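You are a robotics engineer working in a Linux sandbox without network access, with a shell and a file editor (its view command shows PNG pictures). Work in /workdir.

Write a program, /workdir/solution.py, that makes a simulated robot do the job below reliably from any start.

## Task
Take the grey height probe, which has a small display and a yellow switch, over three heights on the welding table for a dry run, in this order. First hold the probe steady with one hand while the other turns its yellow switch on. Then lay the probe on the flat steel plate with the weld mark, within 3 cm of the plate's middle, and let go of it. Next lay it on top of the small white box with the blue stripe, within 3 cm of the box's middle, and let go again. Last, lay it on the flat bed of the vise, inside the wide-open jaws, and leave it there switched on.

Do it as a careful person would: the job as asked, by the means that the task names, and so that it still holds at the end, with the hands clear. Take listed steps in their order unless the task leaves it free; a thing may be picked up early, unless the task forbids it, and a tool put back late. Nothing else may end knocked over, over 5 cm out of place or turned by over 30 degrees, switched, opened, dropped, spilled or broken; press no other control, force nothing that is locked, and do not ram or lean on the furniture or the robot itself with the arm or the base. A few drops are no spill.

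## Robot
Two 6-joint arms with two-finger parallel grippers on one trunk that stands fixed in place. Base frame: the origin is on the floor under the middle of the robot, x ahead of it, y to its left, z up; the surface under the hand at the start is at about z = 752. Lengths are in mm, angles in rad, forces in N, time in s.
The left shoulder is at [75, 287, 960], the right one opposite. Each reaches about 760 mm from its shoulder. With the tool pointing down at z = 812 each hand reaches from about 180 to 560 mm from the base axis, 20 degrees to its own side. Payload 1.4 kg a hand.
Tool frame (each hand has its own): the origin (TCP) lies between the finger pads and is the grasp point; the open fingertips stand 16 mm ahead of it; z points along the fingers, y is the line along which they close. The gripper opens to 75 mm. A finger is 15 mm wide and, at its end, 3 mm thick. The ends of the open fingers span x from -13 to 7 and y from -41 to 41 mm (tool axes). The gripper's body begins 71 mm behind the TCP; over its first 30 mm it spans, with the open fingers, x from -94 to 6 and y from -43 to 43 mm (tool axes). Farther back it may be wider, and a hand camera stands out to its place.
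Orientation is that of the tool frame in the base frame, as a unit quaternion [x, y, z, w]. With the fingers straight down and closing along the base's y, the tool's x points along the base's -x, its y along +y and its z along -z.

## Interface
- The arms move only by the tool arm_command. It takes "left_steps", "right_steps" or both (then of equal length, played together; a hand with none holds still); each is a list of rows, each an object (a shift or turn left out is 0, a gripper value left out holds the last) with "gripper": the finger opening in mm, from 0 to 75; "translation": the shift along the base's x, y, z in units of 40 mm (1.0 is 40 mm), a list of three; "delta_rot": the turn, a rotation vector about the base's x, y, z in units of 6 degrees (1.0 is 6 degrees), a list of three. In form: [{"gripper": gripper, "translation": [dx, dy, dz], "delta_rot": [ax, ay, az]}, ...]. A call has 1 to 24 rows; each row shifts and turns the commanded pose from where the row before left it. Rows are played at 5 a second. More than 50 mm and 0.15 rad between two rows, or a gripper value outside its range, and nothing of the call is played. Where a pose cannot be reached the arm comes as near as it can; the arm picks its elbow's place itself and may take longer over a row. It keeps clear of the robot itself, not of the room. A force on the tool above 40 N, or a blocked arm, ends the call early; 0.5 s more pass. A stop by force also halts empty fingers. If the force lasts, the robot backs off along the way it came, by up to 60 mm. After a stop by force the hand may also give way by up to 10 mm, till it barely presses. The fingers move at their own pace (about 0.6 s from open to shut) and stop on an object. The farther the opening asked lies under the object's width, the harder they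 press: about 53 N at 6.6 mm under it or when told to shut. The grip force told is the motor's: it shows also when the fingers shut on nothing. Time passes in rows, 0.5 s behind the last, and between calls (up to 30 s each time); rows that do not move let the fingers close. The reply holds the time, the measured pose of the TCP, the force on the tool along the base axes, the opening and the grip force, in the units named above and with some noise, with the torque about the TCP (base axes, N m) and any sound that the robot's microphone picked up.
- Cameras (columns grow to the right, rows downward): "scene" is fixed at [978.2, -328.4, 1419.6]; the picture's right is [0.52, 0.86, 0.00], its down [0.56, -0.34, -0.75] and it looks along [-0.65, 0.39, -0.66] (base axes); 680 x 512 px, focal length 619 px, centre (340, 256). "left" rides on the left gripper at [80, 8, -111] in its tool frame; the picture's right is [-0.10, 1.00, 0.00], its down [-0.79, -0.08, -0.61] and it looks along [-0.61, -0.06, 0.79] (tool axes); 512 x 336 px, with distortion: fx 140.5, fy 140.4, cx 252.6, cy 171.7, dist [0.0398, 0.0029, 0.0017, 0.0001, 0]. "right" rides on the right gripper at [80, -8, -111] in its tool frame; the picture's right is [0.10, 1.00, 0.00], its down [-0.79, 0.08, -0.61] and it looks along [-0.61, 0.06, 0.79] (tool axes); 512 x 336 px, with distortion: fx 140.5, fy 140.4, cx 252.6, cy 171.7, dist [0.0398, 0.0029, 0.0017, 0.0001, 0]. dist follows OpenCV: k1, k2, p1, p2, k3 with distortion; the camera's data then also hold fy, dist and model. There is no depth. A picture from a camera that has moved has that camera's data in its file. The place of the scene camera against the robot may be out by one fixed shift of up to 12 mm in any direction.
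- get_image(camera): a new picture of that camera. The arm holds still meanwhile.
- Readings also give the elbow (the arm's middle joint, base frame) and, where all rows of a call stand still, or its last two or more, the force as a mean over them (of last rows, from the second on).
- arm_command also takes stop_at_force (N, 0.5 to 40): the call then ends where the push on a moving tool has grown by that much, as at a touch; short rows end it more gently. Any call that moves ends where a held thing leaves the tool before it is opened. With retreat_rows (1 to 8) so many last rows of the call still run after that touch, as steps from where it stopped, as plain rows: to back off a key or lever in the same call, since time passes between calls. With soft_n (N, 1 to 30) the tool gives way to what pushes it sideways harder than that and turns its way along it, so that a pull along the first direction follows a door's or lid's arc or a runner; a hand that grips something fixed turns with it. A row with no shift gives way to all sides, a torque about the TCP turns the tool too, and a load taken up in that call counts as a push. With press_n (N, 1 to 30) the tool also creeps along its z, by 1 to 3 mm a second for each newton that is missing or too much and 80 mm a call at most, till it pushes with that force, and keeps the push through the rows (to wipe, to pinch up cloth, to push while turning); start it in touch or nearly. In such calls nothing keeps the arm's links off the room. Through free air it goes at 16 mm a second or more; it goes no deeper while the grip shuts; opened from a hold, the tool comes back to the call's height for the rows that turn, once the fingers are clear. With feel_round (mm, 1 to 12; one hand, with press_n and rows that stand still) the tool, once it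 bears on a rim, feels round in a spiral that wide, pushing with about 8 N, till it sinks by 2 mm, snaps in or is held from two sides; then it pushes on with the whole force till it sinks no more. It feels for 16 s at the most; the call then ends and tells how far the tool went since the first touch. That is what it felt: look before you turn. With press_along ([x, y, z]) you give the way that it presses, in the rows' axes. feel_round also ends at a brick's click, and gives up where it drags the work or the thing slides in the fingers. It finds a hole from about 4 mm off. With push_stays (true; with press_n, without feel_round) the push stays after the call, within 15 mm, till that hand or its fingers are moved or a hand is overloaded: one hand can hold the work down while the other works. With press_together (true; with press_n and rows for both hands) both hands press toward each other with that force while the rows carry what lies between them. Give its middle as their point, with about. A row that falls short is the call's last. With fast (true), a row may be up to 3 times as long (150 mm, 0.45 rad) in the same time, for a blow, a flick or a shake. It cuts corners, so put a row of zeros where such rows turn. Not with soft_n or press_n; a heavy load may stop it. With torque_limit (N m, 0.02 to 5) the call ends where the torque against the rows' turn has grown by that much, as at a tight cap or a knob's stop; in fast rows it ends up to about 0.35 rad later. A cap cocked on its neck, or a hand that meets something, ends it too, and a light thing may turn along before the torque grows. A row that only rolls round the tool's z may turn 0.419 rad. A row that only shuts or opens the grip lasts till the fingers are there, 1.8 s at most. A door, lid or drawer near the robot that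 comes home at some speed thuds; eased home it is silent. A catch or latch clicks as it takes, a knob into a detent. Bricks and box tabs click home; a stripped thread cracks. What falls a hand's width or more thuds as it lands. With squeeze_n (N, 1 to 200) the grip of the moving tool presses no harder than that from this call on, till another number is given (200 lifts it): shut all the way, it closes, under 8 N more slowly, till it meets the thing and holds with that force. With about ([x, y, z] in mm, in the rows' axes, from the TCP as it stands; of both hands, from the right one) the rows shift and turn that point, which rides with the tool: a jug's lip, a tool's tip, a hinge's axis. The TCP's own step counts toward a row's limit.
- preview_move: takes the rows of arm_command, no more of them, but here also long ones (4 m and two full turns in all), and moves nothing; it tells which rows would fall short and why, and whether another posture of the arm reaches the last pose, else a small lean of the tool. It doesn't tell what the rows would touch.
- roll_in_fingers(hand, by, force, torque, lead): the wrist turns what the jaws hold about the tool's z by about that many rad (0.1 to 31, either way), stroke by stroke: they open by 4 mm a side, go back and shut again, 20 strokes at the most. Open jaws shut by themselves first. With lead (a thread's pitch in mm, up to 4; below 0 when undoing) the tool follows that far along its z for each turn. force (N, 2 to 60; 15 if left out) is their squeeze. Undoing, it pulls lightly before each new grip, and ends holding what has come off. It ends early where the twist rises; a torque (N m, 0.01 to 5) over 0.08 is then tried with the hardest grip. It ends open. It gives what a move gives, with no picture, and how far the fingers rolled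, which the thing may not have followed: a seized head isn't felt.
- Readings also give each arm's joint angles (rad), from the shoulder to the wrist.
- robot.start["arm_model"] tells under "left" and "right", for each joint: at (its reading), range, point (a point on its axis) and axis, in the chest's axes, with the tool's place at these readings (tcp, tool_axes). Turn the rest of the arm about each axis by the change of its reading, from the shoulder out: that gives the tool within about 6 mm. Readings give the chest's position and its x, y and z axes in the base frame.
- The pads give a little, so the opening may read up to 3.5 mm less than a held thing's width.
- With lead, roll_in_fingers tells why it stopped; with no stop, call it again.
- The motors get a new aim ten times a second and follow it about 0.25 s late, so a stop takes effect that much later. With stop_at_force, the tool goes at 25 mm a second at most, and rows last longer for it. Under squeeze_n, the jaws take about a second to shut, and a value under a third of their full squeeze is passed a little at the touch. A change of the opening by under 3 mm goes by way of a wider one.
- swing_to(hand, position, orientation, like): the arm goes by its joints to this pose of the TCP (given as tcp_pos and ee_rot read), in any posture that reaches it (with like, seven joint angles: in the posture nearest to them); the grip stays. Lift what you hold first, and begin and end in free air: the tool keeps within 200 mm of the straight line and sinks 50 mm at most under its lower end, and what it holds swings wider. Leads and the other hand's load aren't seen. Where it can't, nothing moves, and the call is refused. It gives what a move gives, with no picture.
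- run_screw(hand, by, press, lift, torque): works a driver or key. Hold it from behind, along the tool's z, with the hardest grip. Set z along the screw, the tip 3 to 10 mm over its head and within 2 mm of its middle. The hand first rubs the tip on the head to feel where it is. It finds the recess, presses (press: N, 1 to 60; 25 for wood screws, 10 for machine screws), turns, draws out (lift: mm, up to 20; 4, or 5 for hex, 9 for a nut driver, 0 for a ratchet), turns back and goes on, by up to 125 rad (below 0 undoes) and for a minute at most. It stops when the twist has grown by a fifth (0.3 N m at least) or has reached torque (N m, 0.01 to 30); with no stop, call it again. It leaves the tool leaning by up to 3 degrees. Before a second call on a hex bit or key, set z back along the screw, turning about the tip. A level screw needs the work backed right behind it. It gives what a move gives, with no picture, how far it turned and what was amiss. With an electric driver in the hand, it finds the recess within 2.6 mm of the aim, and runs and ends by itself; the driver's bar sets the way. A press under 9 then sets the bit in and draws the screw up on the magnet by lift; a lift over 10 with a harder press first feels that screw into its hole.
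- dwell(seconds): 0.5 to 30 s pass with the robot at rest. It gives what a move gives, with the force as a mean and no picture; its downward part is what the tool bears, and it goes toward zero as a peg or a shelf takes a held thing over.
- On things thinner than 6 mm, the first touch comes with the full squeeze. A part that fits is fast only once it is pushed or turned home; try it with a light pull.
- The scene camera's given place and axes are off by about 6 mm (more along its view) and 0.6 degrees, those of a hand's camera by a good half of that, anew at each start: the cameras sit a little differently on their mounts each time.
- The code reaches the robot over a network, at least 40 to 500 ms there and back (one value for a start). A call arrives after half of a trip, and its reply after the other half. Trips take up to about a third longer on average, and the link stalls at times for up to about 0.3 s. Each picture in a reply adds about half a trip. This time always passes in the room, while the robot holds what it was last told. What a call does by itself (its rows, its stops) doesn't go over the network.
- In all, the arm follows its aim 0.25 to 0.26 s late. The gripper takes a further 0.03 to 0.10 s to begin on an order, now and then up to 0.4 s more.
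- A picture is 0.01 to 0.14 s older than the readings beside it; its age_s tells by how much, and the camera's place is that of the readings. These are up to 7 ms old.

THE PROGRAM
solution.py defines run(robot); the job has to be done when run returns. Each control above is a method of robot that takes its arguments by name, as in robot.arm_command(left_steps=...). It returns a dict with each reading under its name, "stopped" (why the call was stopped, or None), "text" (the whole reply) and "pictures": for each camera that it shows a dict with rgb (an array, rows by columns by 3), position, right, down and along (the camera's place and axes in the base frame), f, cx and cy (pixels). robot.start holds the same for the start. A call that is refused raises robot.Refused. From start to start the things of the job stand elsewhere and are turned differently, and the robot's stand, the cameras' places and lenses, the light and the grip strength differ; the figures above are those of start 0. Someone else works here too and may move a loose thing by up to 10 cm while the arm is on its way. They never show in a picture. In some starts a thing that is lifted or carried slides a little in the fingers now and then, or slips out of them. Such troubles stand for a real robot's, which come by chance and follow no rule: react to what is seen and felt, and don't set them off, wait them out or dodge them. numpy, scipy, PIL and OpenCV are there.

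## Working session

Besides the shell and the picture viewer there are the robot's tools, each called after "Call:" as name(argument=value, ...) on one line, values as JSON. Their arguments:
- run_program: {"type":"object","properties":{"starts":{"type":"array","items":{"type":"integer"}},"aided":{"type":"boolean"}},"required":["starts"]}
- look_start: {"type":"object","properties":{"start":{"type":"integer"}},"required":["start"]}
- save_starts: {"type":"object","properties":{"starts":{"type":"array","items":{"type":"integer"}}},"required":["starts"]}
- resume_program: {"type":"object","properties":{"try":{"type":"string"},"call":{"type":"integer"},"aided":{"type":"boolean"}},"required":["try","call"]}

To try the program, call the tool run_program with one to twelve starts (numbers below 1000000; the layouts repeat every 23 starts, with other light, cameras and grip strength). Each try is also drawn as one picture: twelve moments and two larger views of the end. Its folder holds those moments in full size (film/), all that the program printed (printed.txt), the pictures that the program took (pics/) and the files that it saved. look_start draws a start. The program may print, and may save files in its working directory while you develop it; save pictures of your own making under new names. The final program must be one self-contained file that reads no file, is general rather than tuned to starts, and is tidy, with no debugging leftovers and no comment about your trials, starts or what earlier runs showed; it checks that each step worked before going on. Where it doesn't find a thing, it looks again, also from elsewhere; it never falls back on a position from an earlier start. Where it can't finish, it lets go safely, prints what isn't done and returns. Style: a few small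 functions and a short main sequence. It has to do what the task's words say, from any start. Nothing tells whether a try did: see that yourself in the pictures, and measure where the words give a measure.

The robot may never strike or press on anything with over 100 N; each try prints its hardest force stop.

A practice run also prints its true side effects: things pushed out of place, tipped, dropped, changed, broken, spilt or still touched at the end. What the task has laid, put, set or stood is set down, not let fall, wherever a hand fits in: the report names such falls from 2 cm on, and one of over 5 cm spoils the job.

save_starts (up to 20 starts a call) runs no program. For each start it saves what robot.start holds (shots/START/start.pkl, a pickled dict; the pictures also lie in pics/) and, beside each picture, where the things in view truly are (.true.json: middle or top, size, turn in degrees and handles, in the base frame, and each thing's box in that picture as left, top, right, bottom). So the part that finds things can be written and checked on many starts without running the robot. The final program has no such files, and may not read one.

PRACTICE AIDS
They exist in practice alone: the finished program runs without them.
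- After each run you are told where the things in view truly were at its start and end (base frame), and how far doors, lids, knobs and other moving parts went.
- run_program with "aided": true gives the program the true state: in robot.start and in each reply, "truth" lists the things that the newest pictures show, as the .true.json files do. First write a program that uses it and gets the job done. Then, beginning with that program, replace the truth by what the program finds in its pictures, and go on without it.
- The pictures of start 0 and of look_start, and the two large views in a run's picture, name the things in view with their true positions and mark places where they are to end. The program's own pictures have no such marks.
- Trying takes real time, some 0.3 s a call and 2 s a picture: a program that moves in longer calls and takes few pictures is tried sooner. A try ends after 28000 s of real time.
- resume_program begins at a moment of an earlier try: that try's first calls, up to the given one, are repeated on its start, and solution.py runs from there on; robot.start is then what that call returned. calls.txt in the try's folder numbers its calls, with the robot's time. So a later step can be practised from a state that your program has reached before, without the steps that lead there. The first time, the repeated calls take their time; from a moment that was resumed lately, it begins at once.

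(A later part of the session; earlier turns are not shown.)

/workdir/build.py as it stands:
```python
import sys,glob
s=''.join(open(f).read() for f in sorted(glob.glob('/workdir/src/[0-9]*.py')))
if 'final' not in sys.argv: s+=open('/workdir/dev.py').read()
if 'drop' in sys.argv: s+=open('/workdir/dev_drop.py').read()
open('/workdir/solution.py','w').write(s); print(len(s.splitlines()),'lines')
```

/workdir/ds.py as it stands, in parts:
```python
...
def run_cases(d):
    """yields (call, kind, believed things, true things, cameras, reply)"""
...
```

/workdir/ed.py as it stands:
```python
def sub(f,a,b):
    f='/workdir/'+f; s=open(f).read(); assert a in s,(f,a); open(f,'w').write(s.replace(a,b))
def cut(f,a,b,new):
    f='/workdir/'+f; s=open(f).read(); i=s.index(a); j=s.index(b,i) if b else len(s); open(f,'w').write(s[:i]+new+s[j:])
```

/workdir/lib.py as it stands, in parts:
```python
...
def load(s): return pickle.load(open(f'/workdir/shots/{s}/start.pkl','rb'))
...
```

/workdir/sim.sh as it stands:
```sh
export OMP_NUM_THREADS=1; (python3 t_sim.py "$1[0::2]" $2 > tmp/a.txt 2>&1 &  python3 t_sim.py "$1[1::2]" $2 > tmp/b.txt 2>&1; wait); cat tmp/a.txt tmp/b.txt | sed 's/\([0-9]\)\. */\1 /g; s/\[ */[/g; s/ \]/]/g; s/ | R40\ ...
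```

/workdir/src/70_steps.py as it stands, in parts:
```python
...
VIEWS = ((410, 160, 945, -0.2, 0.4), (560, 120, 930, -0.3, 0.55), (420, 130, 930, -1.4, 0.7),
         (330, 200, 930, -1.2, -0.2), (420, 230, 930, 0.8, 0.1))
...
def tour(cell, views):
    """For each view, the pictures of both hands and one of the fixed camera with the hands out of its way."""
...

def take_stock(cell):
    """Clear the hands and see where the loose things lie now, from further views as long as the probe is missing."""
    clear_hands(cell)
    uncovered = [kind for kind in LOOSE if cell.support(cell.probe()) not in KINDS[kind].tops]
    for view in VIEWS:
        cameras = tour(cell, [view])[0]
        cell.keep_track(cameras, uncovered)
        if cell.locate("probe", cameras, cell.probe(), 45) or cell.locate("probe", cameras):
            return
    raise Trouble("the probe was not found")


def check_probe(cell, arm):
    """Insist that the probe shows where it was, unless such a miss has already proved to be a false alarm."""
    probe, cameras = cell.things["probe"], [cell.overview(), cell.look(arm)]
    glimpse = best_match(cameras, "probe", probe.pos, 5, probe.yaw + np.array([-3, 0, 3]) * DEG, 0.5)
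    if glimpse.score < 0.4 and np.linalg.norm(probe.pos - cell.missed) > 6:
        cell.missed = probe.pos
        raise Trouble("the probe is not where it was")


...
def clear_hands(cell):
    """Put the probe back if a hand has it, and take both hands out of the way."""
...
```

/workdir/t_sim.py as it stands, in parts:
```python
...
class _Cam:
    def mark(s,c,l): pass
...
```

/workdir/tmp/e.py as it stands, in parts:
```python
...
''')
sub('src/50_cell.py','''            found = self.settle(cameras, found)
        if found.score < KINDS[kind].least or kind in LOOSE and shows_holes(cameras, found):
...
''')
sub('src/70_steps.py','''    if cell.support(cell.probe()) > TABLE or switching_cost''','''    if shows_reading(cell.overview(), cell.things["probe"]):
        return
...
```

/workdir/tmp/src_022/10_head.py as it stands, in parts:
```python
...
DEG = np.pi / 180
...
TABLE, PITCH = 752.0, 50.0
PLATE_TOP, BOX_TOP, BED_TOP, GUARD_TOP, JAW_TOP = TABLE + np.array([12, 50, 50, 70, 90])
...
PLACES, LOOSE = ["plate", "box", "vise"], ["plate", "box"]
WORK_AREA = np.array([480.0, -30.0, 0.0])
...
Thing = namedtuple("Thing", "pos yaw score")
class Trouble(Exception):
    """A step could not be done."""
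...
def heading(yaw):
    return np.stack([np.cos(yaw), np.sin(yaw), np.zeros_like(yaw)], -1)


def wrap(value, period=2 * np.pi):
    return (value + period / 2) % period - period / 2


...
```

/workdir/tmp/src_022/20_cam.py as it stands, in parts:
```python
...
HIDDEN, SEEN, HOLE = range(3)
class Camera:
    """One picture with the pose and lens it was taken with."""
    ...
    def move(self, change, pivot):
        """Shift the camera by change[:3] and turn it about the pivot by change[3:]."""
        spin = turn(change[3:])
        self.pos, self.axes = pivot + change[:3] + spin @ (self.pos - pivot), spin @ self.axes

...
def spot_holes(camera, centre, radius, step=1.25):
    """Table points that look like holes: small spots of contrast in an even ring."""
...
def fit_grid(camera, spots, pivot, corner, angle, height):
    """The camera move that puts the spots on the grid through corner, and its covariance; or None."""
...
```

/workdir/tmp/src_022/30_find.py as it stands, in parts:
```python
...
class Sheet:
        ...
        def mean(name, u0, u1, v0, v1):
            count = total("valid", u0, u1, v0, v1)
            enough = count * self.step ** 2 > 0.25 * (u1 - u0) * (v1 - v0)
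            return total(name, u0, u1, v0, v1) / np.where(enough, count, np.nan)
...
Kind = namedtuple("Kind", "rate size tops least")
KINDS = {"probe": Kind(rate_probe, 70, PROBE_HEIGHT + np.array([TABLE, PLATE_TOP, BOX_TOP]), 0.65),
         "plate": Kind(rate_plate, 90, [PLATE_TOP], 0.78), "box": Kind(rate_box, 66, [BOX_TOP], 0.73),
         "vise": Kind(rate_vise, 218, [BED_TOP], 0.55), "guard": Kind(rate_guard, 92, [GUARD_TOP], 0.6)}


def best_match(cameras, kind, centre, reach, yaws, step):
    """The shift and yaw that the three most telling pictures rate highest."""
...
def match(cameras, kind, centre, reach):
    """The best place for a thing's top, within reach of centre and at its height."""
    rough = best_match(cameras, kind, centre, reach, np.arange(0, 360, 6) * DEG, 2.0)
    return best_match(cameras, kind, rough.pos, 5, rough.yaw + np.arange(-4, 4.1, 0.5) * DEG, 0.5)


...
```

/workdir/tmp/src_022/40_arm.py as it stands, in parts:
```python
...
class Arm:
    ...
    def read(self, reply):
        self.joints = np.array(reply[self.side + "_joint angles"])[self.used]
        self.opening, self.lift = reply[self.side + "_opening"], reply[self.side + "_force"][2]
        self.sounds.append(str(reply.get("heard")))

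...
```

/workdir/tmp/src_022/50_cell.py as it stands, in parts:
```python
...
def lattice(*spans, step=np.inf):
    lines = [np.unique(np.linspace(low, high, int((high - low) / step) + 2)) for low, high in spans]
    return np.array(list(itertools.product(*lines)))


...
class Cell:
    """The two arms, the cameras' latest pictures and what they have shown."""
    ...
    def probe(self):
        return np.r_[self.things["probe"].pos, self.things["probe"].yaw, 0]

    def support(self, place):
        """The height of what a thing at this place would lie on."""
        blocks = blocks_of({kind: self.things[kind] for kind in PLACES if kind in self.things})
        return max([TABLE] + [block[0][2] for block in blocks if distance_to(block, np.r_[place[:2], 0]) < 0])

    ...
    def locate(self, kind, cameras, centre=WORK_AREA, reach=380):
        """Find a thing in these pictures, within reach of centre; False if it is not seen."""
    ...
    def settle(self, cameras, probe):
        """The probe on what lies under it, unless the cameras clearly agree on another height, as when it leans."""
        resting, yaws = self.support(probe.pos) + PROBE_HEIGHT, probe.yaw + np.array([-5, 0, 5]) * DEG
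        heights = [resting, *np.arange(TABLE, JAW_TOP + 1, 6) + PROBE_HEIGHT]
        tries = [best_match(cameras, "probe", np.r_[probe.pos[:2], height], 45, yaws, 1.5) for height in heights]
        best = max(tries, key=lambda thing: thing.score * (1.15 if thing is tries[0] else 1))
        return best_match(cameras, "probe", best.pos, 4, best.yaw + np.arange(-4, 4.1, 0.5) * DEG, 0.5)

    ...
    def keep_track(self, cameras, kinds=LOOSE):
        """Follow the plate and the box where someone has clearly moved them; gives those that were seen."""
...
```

Call:
run_program(starts=[104,111], aided=true)

```text
start 104: the program ran to its end; ended at 570 s after 292 calls; force stops 0; side effects: none; picture: runs/024_start104/film.png
truly, at the start (base frame, mm): laser height probe middle [725.0, 162.0, 767.0], turned 0.0 degrees; probe switch middle [669.0, 162.0, 789.0], turned to -0.0 degrees (shut 0.0, open 60.0); weld test plate middle [336.0, -18.0, 758.0], turned -6.0 degrees; nozzle box middle [311.0, -174.0, 777.0], turned 135.0 degrees; vise bed top [645.0, 0.0, 802.0], turned -90.0 degrees; clear spatter guard middle [572.0, -228.0, 787.0], turned -96.0 degrees; pendant enabling button middle [605.0, 295.0, 796.0], slid to -0.0 (shut 0.0, open 3.0); RUN key middle [588.0, 384.0, 812.0], slid to -0.0 (shut 0.0, open 2.0); HOLD key middle [571.0, 406.0, 812.0], slid to -0.0 (shut 0.0, open 2.0); GAS key middle [553.0, 429.0, 812.0], slid to -0.0 (shut 0.0, open 2.0); pendant stop button middle [660.0, 271.0, 836.0], slid to 0.0 (shut 0.0, open 6.0); CLEAR key middle [536.0, 451.0, 812.0], slid to -0.0 (shut 0.0, open 2.0); vise jaw middle [645.0, -94.0, 822.0], slid to 30.0 (shut -70.0, open 36.0); SPEED key middle [611.0, 402.0, 812.0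], slid to -0.0 (shut 0.0, open 2.0); REC key middle [594.0, 424.0, 812.0], slid to -0.0 (shut 0.0, open 2.0)
truly, at the end (base frame, mm): laser height probe middle [650.0, -18.0, 817.0], turned -179.0 degrees; probe switch middle [705.0, -17.0, 839.0], turned to 60.0 degrees (shut 0.0, open 60.0); weld test plate middle [336.0, -18.0, 758.0], turned -6.0 degrees; nozzle box middle [311.0, -174.0, 777.0], turned 135.0 degrees; vise bed top [645.0, 0.0, 802.0], turned -90.0 degrees; CLEAR key middle [536.0, 451.0, 812.0], slid to -0.0 (shut 0.0, open 2.0); GAS key middle [553.0, 429.0, 812.0], slid to -0.0 (shut 0.0, open 2.0); HOLD key middle [571.0, 406.0, 812.0], slid to -0.0 (shut 0.0, open 2.0); HOME key middle [559.0, 469.0, 812.0], slid to -0.0 (shut 0.0, open 2.0); DEL key middle [576.0, 447.0, 812.0], slid to -0.0 (shut 0.0, open 2.0); RUN key middle [588.0, 384.0, 812.0], slid to -0.0 (shut 0.0, open 2.0); REC key middle [594.0, 424.0, 812.0], slid to -0.0 (shut 0.0, open 2.0); Z plus key middle [582.0, 487.0, 812.0], slid to -0.0 (shut 0.0, open 2.0); Y plus key middle [599.0, 464.0, 812.0], slid to -0.0 (shut 0.0, open 2.0); SPEED key middle [611.0, 402.0, 812.0], slid to -0.0 (shut 0.0, open 2.0); clear spatter guard middle [572.0, -228.0, 787.0], turned -96.0 degrees
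truly, parts that move: probe switch turns from 0 (shut) to 60 (open) degrees: -0 at the start, -0 to 60 on the way, 60 at the end; pendant enabling button slides from 0 (shut) to 3 (open) mm: -0 at the start, -0 to -0 on the way, -0 at the end; RUN key slides from 0 (shut) to 2 (open) mm: -0 at the start, -0 to -0 on the way, -0 at the end; HOLD key slides from 0 (shut) to 2 (open) mm: -0 at the start, -0 to -0 on the way, -0 at the end; GAS key slides from 0 (shut) to 2 (open) mm: -0 at the start, -0 to -0 on the way, -0 at the end; pendant stop button slides from 0 (shut) to 6 (open) mm: 0 at the start, 0 to 0 on the way, 0 at the end; CLEAR key slides from 0 (shut) to 2 (open) mm: -0 at the start, -0 to -0 on the way, -0 at the end; vise jaw slides from -70 (shut) to 36 (open) mm: 30 at the start, 30 to 30 on the way, 30 at the end

start 111: the program ran to its end; ended at 582 s after 310 calls; force stops 0; side effects: none; picture: runs/024_start111/film.png
truly, at the start (base frame, mm): laser height probe middle [570.0, 151.0, 767.0], turned 0.0 degrees; probe switch middle [514.0, 151.0, 789.0], turned to -0.0 degrees (shut 0.0, open 60.0); weld test plate middle [370.0, 122.0, 758.0], turned -80.0 degrees; nozzle box middle [369.0, -248.0, 777.0], turned 8.0 degrees; vise bed top [645.0, 44.0, 802.0], turned -90.0 degrees; clear spatter guard middle [572.0, -184.0, 787.0], turned -96.0 degrees; pendant enabling button middle [605.0, 295.0, 796.0], slid to -0.0 (shut 0.0, open 3.0); HOLD key middle [571.0, 406.0, 812.0], slid to -0.0 (shut 0.0, open 2.0); GAS key middle [553.0, 429.0, 812.0], slid to -0.0 (shut 0.0, open 2.0); RUN key middle [588.0, 384.0, 812.0], slid to -0.0 (shut 0.0, open 2.0); CLEAR key middle [536.0, 451.0, 812.0], slid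 to -0.0 (shut 0.0, open 2.0); pendant stop button middle [660.0, 271.0, 836.0], slid to 0.0 (shut 0.0, open 6.0); vise jaw middle [645.0, -50.0, 822.0], slid to 30.0 (shut -70.0, open 36.0); REC key middle [594.0, 424.0, 812.0], slid to -0.0 (shut 0.0, open 2.0); DEL key middle [576.0, 447.0, 812.0], slid to -0.0 (shut 0.0, open 2.0); SPEED key middle [611.0, 402.0, 812.0], slid to -0.0 (shut 0.0, open 2.0)
truly, at the end (base frame, mm): laser height probe middle [653.0, 31.0, 817.0], turned 178.0 degrees; probe switch middle [709.0, 28.0, 839.0], turned to 60.0 degrees (shut 0.0, open 60.0); weld test plate middle [370.0, 122.0, 758.0], turned -80.0 degrees; nozzle box middle [369.0, -248.0, 777.0], turned 8.0 degrees; vise bed top [645.0, 44.0, 802.0], turned -90.0 degrees; CLEAR key middle [536.0, 451.0, 812.0], slid to -0.0 (shut 0.0, open 2.0); GAS key middle [553.0, 429.0, 812.0], slid to -0.0 (shut 0.0, open 2.0); HOLD key middle [571.0, 406.0, 812.0], slid to -0.0 (shut 0.0, open 2.0); HOME key middle [559.0, 469.0, 812.0], slid to -0.0 (shut 0.0, open 2.0); DEL key middle [576.0, 447.0, 812.0], slid to -0.0 (shut 0.0, open 2.0); RUN key middle [588.0, 384.0, 812.0], slid to -0.0 (shut 0.0, open 2.0); REC key middle [594.0, 424.0, 812.0], slid to -0.0 (shut 0.0, open 2.0); Z plus key middle [582.0, 487.0, 812.0], slid to -0.0 (shut 0.0, open 2.0); Y plus key middle [599.0, 464.0, 812.0], slid to -0.0 (shut 0.0, open 2.0); SPEED key middle [611.0, 402.0, 812.0], slid to -0.0 (shut 0.0, open 2.0); pendant enabling button middle [605.0, 295.0, 796.0], slid to -0.0 (shut 0.0, open 3.0)
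truly, parts that move: probe switch turns from 0 (shut) to 60 (open) degrees: -0 at the start, -0 to 60 on the way, 60 at the end; pendant enabling button slides from 0 (shut) to 3 (open) mm: -0 at the start, -0 to -0 on the way, -0 at the end; HOLD key slides from 0 (shut) to 2 (open) mm: -0 at the start, -0 to -0 on the way, -0 at the end; GAS key slides from 0 (shut) to 2 (open) mm: -0 at the start, -0 to -0 on the way, -0 at the end; RUN key slides from 0 (shut) to 2 (open) mm: -0 at the start, -0 to -0 on the way, -0 at the end; CLEAR key slides from 0 (shut) to 2 (open) mm: -0 at the start, -0 to -0 on the way, -0 at the end; pendant stop button slides from 0 (shut) to 6 (open) mm: 0 at the start, 0 to 0 on the way, 0 at the end; vise jaw slides from -70 (shut) to 36 (open) mm: 30 at the start, 30 to 30 on the way, 30 at the end
```

```bash
cd /workdir; cp tmp/final_023.py solution.py; python3 tr.py 024; grep -n -B8 -A3 TROUBLE runs/024_start104/trace.txt | cut -c1-190 | head -50
```

```text
024_start104 #24 NOT plate(); SWITCH_ON; #25 shows_reading False; #25L 0 50 12; #75R180 40 46; click; PLATE; #122L0 0 0; !probe is not where it was; PLATE; #141L0 0 0; #161 NOT plate(130); BOX; #193R0 0 0; #213 NOT box(130); VISE; #239L180 50 24
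024_start111 SWITCH_ON; #25 shows_reading False; #25L 0 44 12; #76R180 40 46; click; PLATE; #124L0 0 0; #144 NOT plate(130); BOX; #175R180 24 0; #194 SLIP; !hand was stopped on its way or lost its load; BOX; #209R180 50 0; #230 NOT box(130); VISE; #255L180 50 24
89-  #122 move_probe  ['plate', 'box', 'vise']
90-    #122 carry  plate Plan(cost=np.float64(9.136), arm=<<run_path>.Arm object at 0x7f853ac94ec0>, grip=array([0., 0., 0., 8.]), spot=array([341.6, -17.5, 794. ,   6.2,   1.9]))
91-      #122 take_hold  left [0. 0. 0.]
92-        #123 grip left (56.0,) -> 56.3
93-        #123 travel  left [420. 141. 774. -90.   0.] 60
94-          #123 route [290.  380.  950.   17.2  11.5][420. 211. 838. -90.   0.][420. 141. 838. -90.   0.]
95-        #127 learn left True [-1.4  0.3 -1.2] [-0.1 -0.6  0. ] mount [-3.3  4.4  1.8]
96-        #127 glimpse [415.3 146.3 782. ] -93d s=0.03
97:        TROUBLE the probe is not where it was
98:      TROUBLE the probe is not where it was
99:    TROUBLE the probe is not where it was
100:  TROUBLE the probe is not where it was
101-#127 take_stock 
102-  #127 clear_hands 
103-    #127 let_go left 56.0
```

```bash
cd /workdir; cat > rp.py <<'EOF'
"""replay perception on an unaided run's pictures"""
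import sys,glob,json,os
exec(''.join(open(f).read() for f in sorted(glob.glob('/workdir/src/[0-9]*.py'))))
np.set_printoptions(precision=1,suppress=True,linewidth=200)
CORNER=np.array([23,20.])
def cam_of(f): return Camera(dict(rgb=cv2.imread(f)[...,::-1],**json.load(open(f[:-3]+'json'))))
def cams(d,names):
    out=[]
    c=cam_of(f'/workdir/runs/{d}/pics/001_scene.png'); sf=fit_grid(c,spot_holes(c,WORK_AREA,600),c.pos,CORNER,2*DEG,24)[0]
    for a in names:
        c=cam_of(glob.glob(f'/workdir/runs/{d}/pics/{a[:3]}_{a[3:]}*.png')[0])
        if a[3]=='s': c.move(sf,c.pos); spots=spot_holes(c,WORK_AREA,600)
        else:
            tip=c.pos+c.axes[:,2]*137; f=fit_grid(c,spot_holes(c,tip,350),tip,CORNER,9*DEG,15)
            if f: c.move(f[0],tip)
            print(a,'fit',None if f is None else (f[0][:3],f[0][3:]/DEG),'tip',tip+(f[0][:3] if f else 0)); spots=spot_holes(c,tip,350)
        for h in spots[np.hypot(*wrap(spots[:,:2]-CORNER,PITCH).T)<3.5]: c.mark(h+lattice((-4,4),(-4,4),(0,0)),HOLE)
        out.append(c)
    return out
def cell_with(**T):
    c=Cell.__new__(Cell); c.things={k:Thing(np.array(v[:3],float),v[3]*DEG,1) for k,v in T.items()}; return c
if __name__=='__main__':
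    C=cams('023_start104',['115s','109l','113r']); cams('023_start104',['123r','097r'])
    c=cell_with(plate=(336,-18,PLATE_TOP,-6),box=(311,-174,BOX_TOP,135),vise=(645,-13,BED_TOP,90))
    for top in KINDS['probe'].tops: print(match(C,'probe',np.r_[456,97,top],45))
    print(c.locate('probe',C,np.array([456,97.,782]),45),c.things.get('probe')); print(c.locate('probe',C),c.things['probe'])
    C=cams('023_start111',['113s','107l','111r']); cams('023_start111',['119r','135r'])
    c=cell_with(plate=(370,122,PLATE_TOP,-80),box=(369,-248,BOX_TOP,8),vise=(645,31,BED_TOP,90))
    for top in KINDS['probe'].tops: print(match(C,'probe',np.r_[358,-64,top],45))
    print(c.locate('probe',C,np.array([358,-64.,782]),45),c.things.get('probe')); print(c.locate('probe',C),c.things['probe'])
EOF
OMP_NUM_THREADS=1 python3 rp.py 2>&1 | sed 's/np.float64//g;s/array//g'
```

```text
109l fit (([ 6.5,  9.5, -6. ]), ([ 2.1,  2. , -0.4])) tip [410.  166.  948.1]
113r fit (([ -6.7, -11.1,  -8.6]), ([-4.4,  4.4,  3.2])) tip [ 398.6 -165.   954.5]
123r fit (([  9.2, -20.8, -17.2]), ([-3.8,  1.5,  2.5])) tip [462.6  71.5 868.1]
097r fit (([  8.6, -19.7, -14. ]), ([-3.4,  1.8,  2.4])) tip [470.5  40.4 847.4]
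Thing(pos=([425.7, 143.1, 782. ]), yaw=(-1.3962634015954638), score=(0.7070024373113977))
Thing(pos=([414.9, 134.3, 794. ]), yaw=(-1.3700834628155492), score=(0.665340582146629))
Thing(pos=([471.9, 101.4, 832. ]), yaw=(-1.3351768777756627), score=(0.7820468625371243))
True Thing(pos=([440.9, 136.1, 800. ]), yaw=(-1.3351768777756627), score=(0.8306660419020342))
True Thing(pos=([422.7, 155.6, 782. ]), yaw=(-1.3351768777756627), score=(1.2606325294046254))
107l fit (([ 2.9,  7.6, -6.6]), ([1.6, 3.2, 1.5])) tip [407.  160.8 947.3]
111r fit (([-1.9,  1.2, -4.2]), ([1.7, 1.7, 0.4])) tip [ 406.  -161.9  951.9]
119r fit None tip [ 393.5 -161.   854.4]
135r fit (([ 3.7,  0.6, -1.2]), ([ 1.1,  5.9, -0.3])) tip [ 414.3 -140.2  847.4]
Thing(pos=([377.2, -72.2, 782. ]), yaw=(2.914699850830531), score=(0.470750744637049))
Thing(pos=([391.1, -35. , 794. ]), yaw=(2.0245819323134224), score=(0.42093342637756087))
Thing(pos=([383.8, -67.4, 832. ]), yaw=(-1.8238690683340746), score=(0.5723932206890493))
True Thing(pos=([ 404.9, -115.8,  794. ]), yaw=(-1.7802358370342164), score=(0.7221661431551034))
True Thing(pos=([ 410.4, -133.8,  782. ]), yaw=(-1.7976891295541597), score=(1.3303720904185687))
```

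```bash
cd /workdir; python3 - <<'EOF'
import re,glob,numpy as np
R=[]
for d in sorted(glob.glob('runs/0*_start*')):
    if d.split('/')[1]<'016': continue
    try: L=open(d+'/trace.txt').read().split('\n')
    except: continue
    for s in L:
        m=re.search(r'#(\d+) locate probe \((.*?),?\) True \[(.*?)\] (-?\d+)d s=([\d.]+) TRUE \[(.*?)\] ([-\d.]+) tilt (\S+)',s)
        if not m: continue
        n,reach,p,y,sc,tp,ty,tilt=m.groups(); p=np.array(p.split(),float); tp=np.array(tp.split(),float)
        place='table' if tp[2]<772 else 'plate' if tp[2]<785 else 'vise' if p[0]>490 and abs(float(ty)%180-90)>80 else 'box'
        R.append((d[5:],int(n),reach,place,float(sc),np.hypot(*(p-tp)[:2]),p[2]-tp[2]-15,tilt))
for pl in('table','plate','box','vise'):
    s=np.array([r[4] for r in R if r[3]==pl]); print(pl,len(s),np.percentile(s,[0,5,15,25,50,75,100]).round(2),'<.95:',(s<.95).sum())
for r in R:
    if r[5]>6 or abs(r[6])>3: print(r[0],r[1],r[2],r[3],r[4],round(r[5]),round(r[6]),r[7])
EOF
```

```text
table 147 [0.8  0.86 0.98 1.13 1.25 1.33 1.42] <.95: 19
plate 52 [0.65 0.66 0.71 0.85 1.08 1.27 1.41] <.95: 23
box 57 [0.69 0.79 0.85 0.87 1.1  1.24 1.39] <.95: 16
vise 40 [0.71 0.85 0.86 0.89 0.98 1.07 1.33] <.95: 17
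021_start70 57  plate 0.66 51 -5 90
021_start70 69 45 plate 0.66 52 -5 90
021_start70 95 45 plate 0.66 51 -5 90
021_start70 121  plate 0.65 51 -5 90
021_start71 131 45 box 0.86 183 -124 4
021_start71 181 45 box 0.69 184 -142 5
021_start71 233 45 box 0.84 188 -122 6
021_start71 283 45 box 0.69 186 -139 7
021_start71 337 45 box 0.81 185 -124 5
021_start73 106  box 0.79 10 5 23
021_start75 129 45 plate 0.74 152 -9 171
021_start75 183 45 plate 0.66 143 9 171
021_start75 238 45 plate 0.65 143 9 171
021_start75 294 45 plate 0.66 143 9 171
021_start75 349 45 plate 0.65 143 9 171
```

```bash
cd /workdir; python3 - <<'EOF'
from ed import *
sub('src/50_cell.py','''        tries = [best_match(cameras, "probe", np.r_[probe.pos[:2], height], 45, yaws, 1.5) for height in heights]
''','''        tries = [best_match(cameras, "probe", np.r_[probe.pos[:2], height], 45 + abs(height - probe.pos[2]), yaws, 1.5)
                 for height in heights]
''')
EOF
cat > t_prior.py <<'EOF'
from ds import *
from multiprocessing import Pool
old={}; exec(''.join(open(f).read() for f in sorted(glob.glob('/workdir/tmp/src_022/[0-9]*.py'))),old)
def job(d):
    out=[]; rng=np.random.default_rng(len(d)+int(d.split('start')[1]))
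    for call,kind,bel,true,cams,rep in run_cases(d):
        if kind!='probe' or call<40 or 'probe' not in true or true['probe'].score not in(0,): continue
        if true['probe'].pos[2]>TABLE+60 and rng.random()<.5: continue
        t=true['probe']
        for r in (0,rng.uniform(50,75),rng.uniform(60,100)):
            centre=t.pos+r*heading(rng.uniform(0,7)); row=[os.path.basename(d),call,int(r),int(t.pos[2]-782)]
            for C in (old['Cell'],Cell):
                c=C.__new__(C); c.things={k:v for k,v in bel.items() if k!='probe'}; t0=time.time()
                ok=c.locate('probe',cams,centre,45)
                row.append((round(float(np.hypot(*(c.things['probe'].pos-t.pos)[:2]))),round(float(c.things['probe'].pos[2]-t.pos[2])),round(float(c.things['probe'].score),2)) if ok else None)
            out.append(row+[time.time()-t0])
    return out
if __name__=='__main__':
    D=[d for d in sorted(glob.glob('/workdir/runs/0*_start*')) if os.path.basename(d)[:3] in('018','019','020','024')]
    R=[]
    with Pool(2) as p:
        for o in p.imap(job,D):
            R+=o; pickle.dump(R,open('/workdir/tmp/prior.pkl','wb'))
    bad=lambda e: e is not None and (e[0]>7 or abs(e[1])>3)
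    print(len(R),'cases; old bad',sum(bad(r[4]) for r in R),'new bad',sum(bad(r[5]) for r in R),'missed at 0:',sum(r[2]==0 and r[5] is None for r in R),'time',np.mean([r[6] for r in R]))
    for r in R:
        if bad(r[5]): print(r[:6])
EOF
time OMP_NUM_THREADS=1 python3 t_prior.py
```

```text
multiprocessing.pool.RemoteTraceback: 
"""
Traceback (most recent call last):
  File "/workdir/t_prior.py", line 6, in job
    for call,kind,bel,true,cams,rep in run_cases(d):
                                       ~~~~~~~~~^^^
  File "/workdir/ds.py", line 22, in run_cases
    P,C,L=pics(d); T={}; Ts=[]
          ~~~~^^^
  File "/workdir/pv.py", line 5, in pics
    C,L=pickle.load(open(f'/workdir/runs/{d}/calls.pkl','rb'))
                    ~~~~^^^^^^^^^^^^^^^^^^^^^^^^^^^^^^^^^^^^^
FileNotFoundError: [Errno 2] No such file or directory: '/workdir/runs//workdir/runs/018_start47/calls.pkl'
"""

The above exception was the direct cause of the following exception:

Traceback (most recent call last):
  File "/workdir/t_prior.py", line 22, in <module>
    for o in p.imap(job,D):
             ~~~~~~^^^^^^^
FileNotFoundError: [Errno 2] No such file or directory: '/workdir/runs//workdir/runs/018_start47/calls.pkl'

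real	0m0.577s
user	0m0.499s
sys	0m0.073s
```

```bash
cd /workdir; sed -i "s#D=\[d for d in sorted#D=[os.path.basename(d) for d in sorted#" t_prior.py; time OMP_NUM_THREADS=1 python3 t_prior.py
```

```text
Still running in the background as job /tmp/bash_jobs.1000/3c1026e21135 (pid 3808).
```

```bash
cd /workdir; python3 - <<'EOF'
import pickle,numpy as np
R=pickle.load(open('tmp/prior.pkl','rb'))
bad=lambda e: e is not None and (e[0]>7 or abs(e[1])>3)
print(len(R),R[-1][0],'old bad',sum(bad(r[4]) for r in R),'new bad',sum(bad(r[5]) for r in R),'missed at 0:',sum(r[2]==0 and r[5] is None for r in R),'time',np.mean([r[6] for r in R]))
for r in R:
    if bad(r[5]): print(r[:6])
EOF
```

```text
390 024_start111 old bad 17 new bad 3 missed at 0: 4 time 3.593954853522472
['020_start64', 217, 70, 50, None, (19, 22, 0.86)]
['020_start66', 221, 67, 50, (66, -14, 0.7), (66, -14, 0.7)]
['020_start67', 180, 69, 12, None, (13, -12, 0.83)]
```

```bash
cd /workdir; python3 - <<'EOF'
from ed import *
cut('src/70_steps.py','def take_stock(','def check_probe(','''def take_stock(cell):
    """Clear the hands and see where the loose things lie now, from further views till a strayed probe shows in two pictures."""
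    clear_hands(cell)
    uncovered = [kind for kind in LOOSE if cell.support(cell.probe()) not in KINDS[kind].tops]
    expected, earlier = cell.things["probe"], []
    for view in VIEWS:
        cameras = tour(cell, [view])[0]
        cell.keep_track(cameras, uncovered)
        if cell.locate("probe", cameras, expected.pos, 20) and np.linalg.norm(cell.things["probe"].pos - expected.pos) < 15:
            return
        if cell.locate("probe", cameras + earlier) and cell.things["probe"].score > SEEN_TWICE:
            return
        earlier += cameras[1:]
    if cell.things["probe"] is expected:
        raise Trouble("the probe was not found")


''')
sub('src/30_find.py','''"guard": Kind(rate_guard, 92, [GUARD_TOP], 0.6)}
''','''"guard": Kind(rate_guard, 92, [GUARD_TOP], 0.6)}
SEEN_TWICE = 0.95  # more than one picture alone gives the probe
''')
EOF
python3 - <<'EOF'
import re,glob,numpy as np
# how far the probe was found from the spot it was laid on / last seen, in aided runs (no trouble in between)
for d in sorted(glob.glob('/workdir/runs/0*_start*')):
    if d.split('/')[-1][:3] not in('018','019','020','024'): continue
    exp=None; out=[]
    for s in open(d+'/trace.txt'):
        m=re.search(r'set_down\s+\w+ \[(.*?)\]',s)
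        if m: exp=np.array(m.group(1).split(),float)[:3]
        if 'TROUBLE' in s: exp=None
        m=re.search(r'locate probe \((.*?),?\) True \[(.*?)\] (-?\d+)d s=([\d.]+)',s)
        if m and exp is not None: out.append(np.linalg.norm(np.array(m.group(2).split(),float)-exp)); exp=None
    print(' '.join(f'{o:.0f}' for o in out),end=' | ')
EOF
```

```text
7 2 3 8 | 1 7 2 6 | 6 4 6 4 2 2 4 | 1 6 3 1 3 | 5 4 6 2 | 0 3 3 10 | 5 2 4 1 10 | 1 3 2 14 | 1 1 3 10 | 2 1 5 3 | 4 1 4 2 | 3 1 5 9 | 3 0 6 7 | 2 1 3 8 | 4 2 3 9 | 1 1 6 11 | 2 2 4 4 | 2 2 4 6 | 5 4 2 8 | 1 2 3 8 | 3 2 3 9 | 3 1 2 4 | 4 4 2 12 | 4 2 3 13 | 2 1 4 6 | 1 2 10 9 | 
```

```bash
cd /workdir; python3 - <<'EOF'
from ed import *
sub('src/70_steps.py','expected.pos, 20) and np.linalg.norm(cell.things["probe"].pos - expected.pos) < 15:','expected.pos, 25) and np.linalg.norm(cell.things["probe"].pos - expected.pos) < 20:')
EOF
bash sim.sh '[0,7,15,19]' 3 260; python3 build.py final; cp solution.py tmp/final_025.py; md5sum solution.py; awk 'length>140' solution.py | wc -l
```

```text
0 L50/36 SLIP[529 42 782] !slip L24/0 SLIP[494 37 782] !slip L12/0 z64>[480 200]-105 K L0/0 z64>[363 63]-31 | R0/0 z85>[341 -147]-84 | R50/24 z85>[645 -88]-180 | room4 251c 326s cpu32
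15 L24/0 z64>[420 220]-90 K L0/0 z64>[380 40]14 | R12/12 z85>[533 -128]2 | R67/42 SLIP[553 -71 782] !slip (vise$166) (table$49) R50/52 z80>[421 -120]90 | (vise$44) R53/62 SLIP[430 -96 782] !slip (vise$49) R53/62 z85>[717 -4]-0 | room2 289c 368s cpu33
7 L0/0 z64>[440 60]-105 K L0/0 z64>[287 -52]33 | R0/0 z85>[396 -264]54 | R50/24 SLIP[461 -63 782] !slip R32/24 SLIP[557 -51 832] !slip L50/36 z85>[595 -45]0 | room4 237c 309s cpu26
19 L44/12 z64>[360 -60]-120 K L0/0 z64>[370 122]-80 | R24/0 SLIP[364 118 794] !slip R50/0 SLIP[405 -219 832] !slip R0/0 z85>[369 -248]158 | L50/24 z85>[645 30]-180 | room4 247c 325s cpu29
988 lines
184e37f3ff7222ef651a0024750382db  solution.py
0
```

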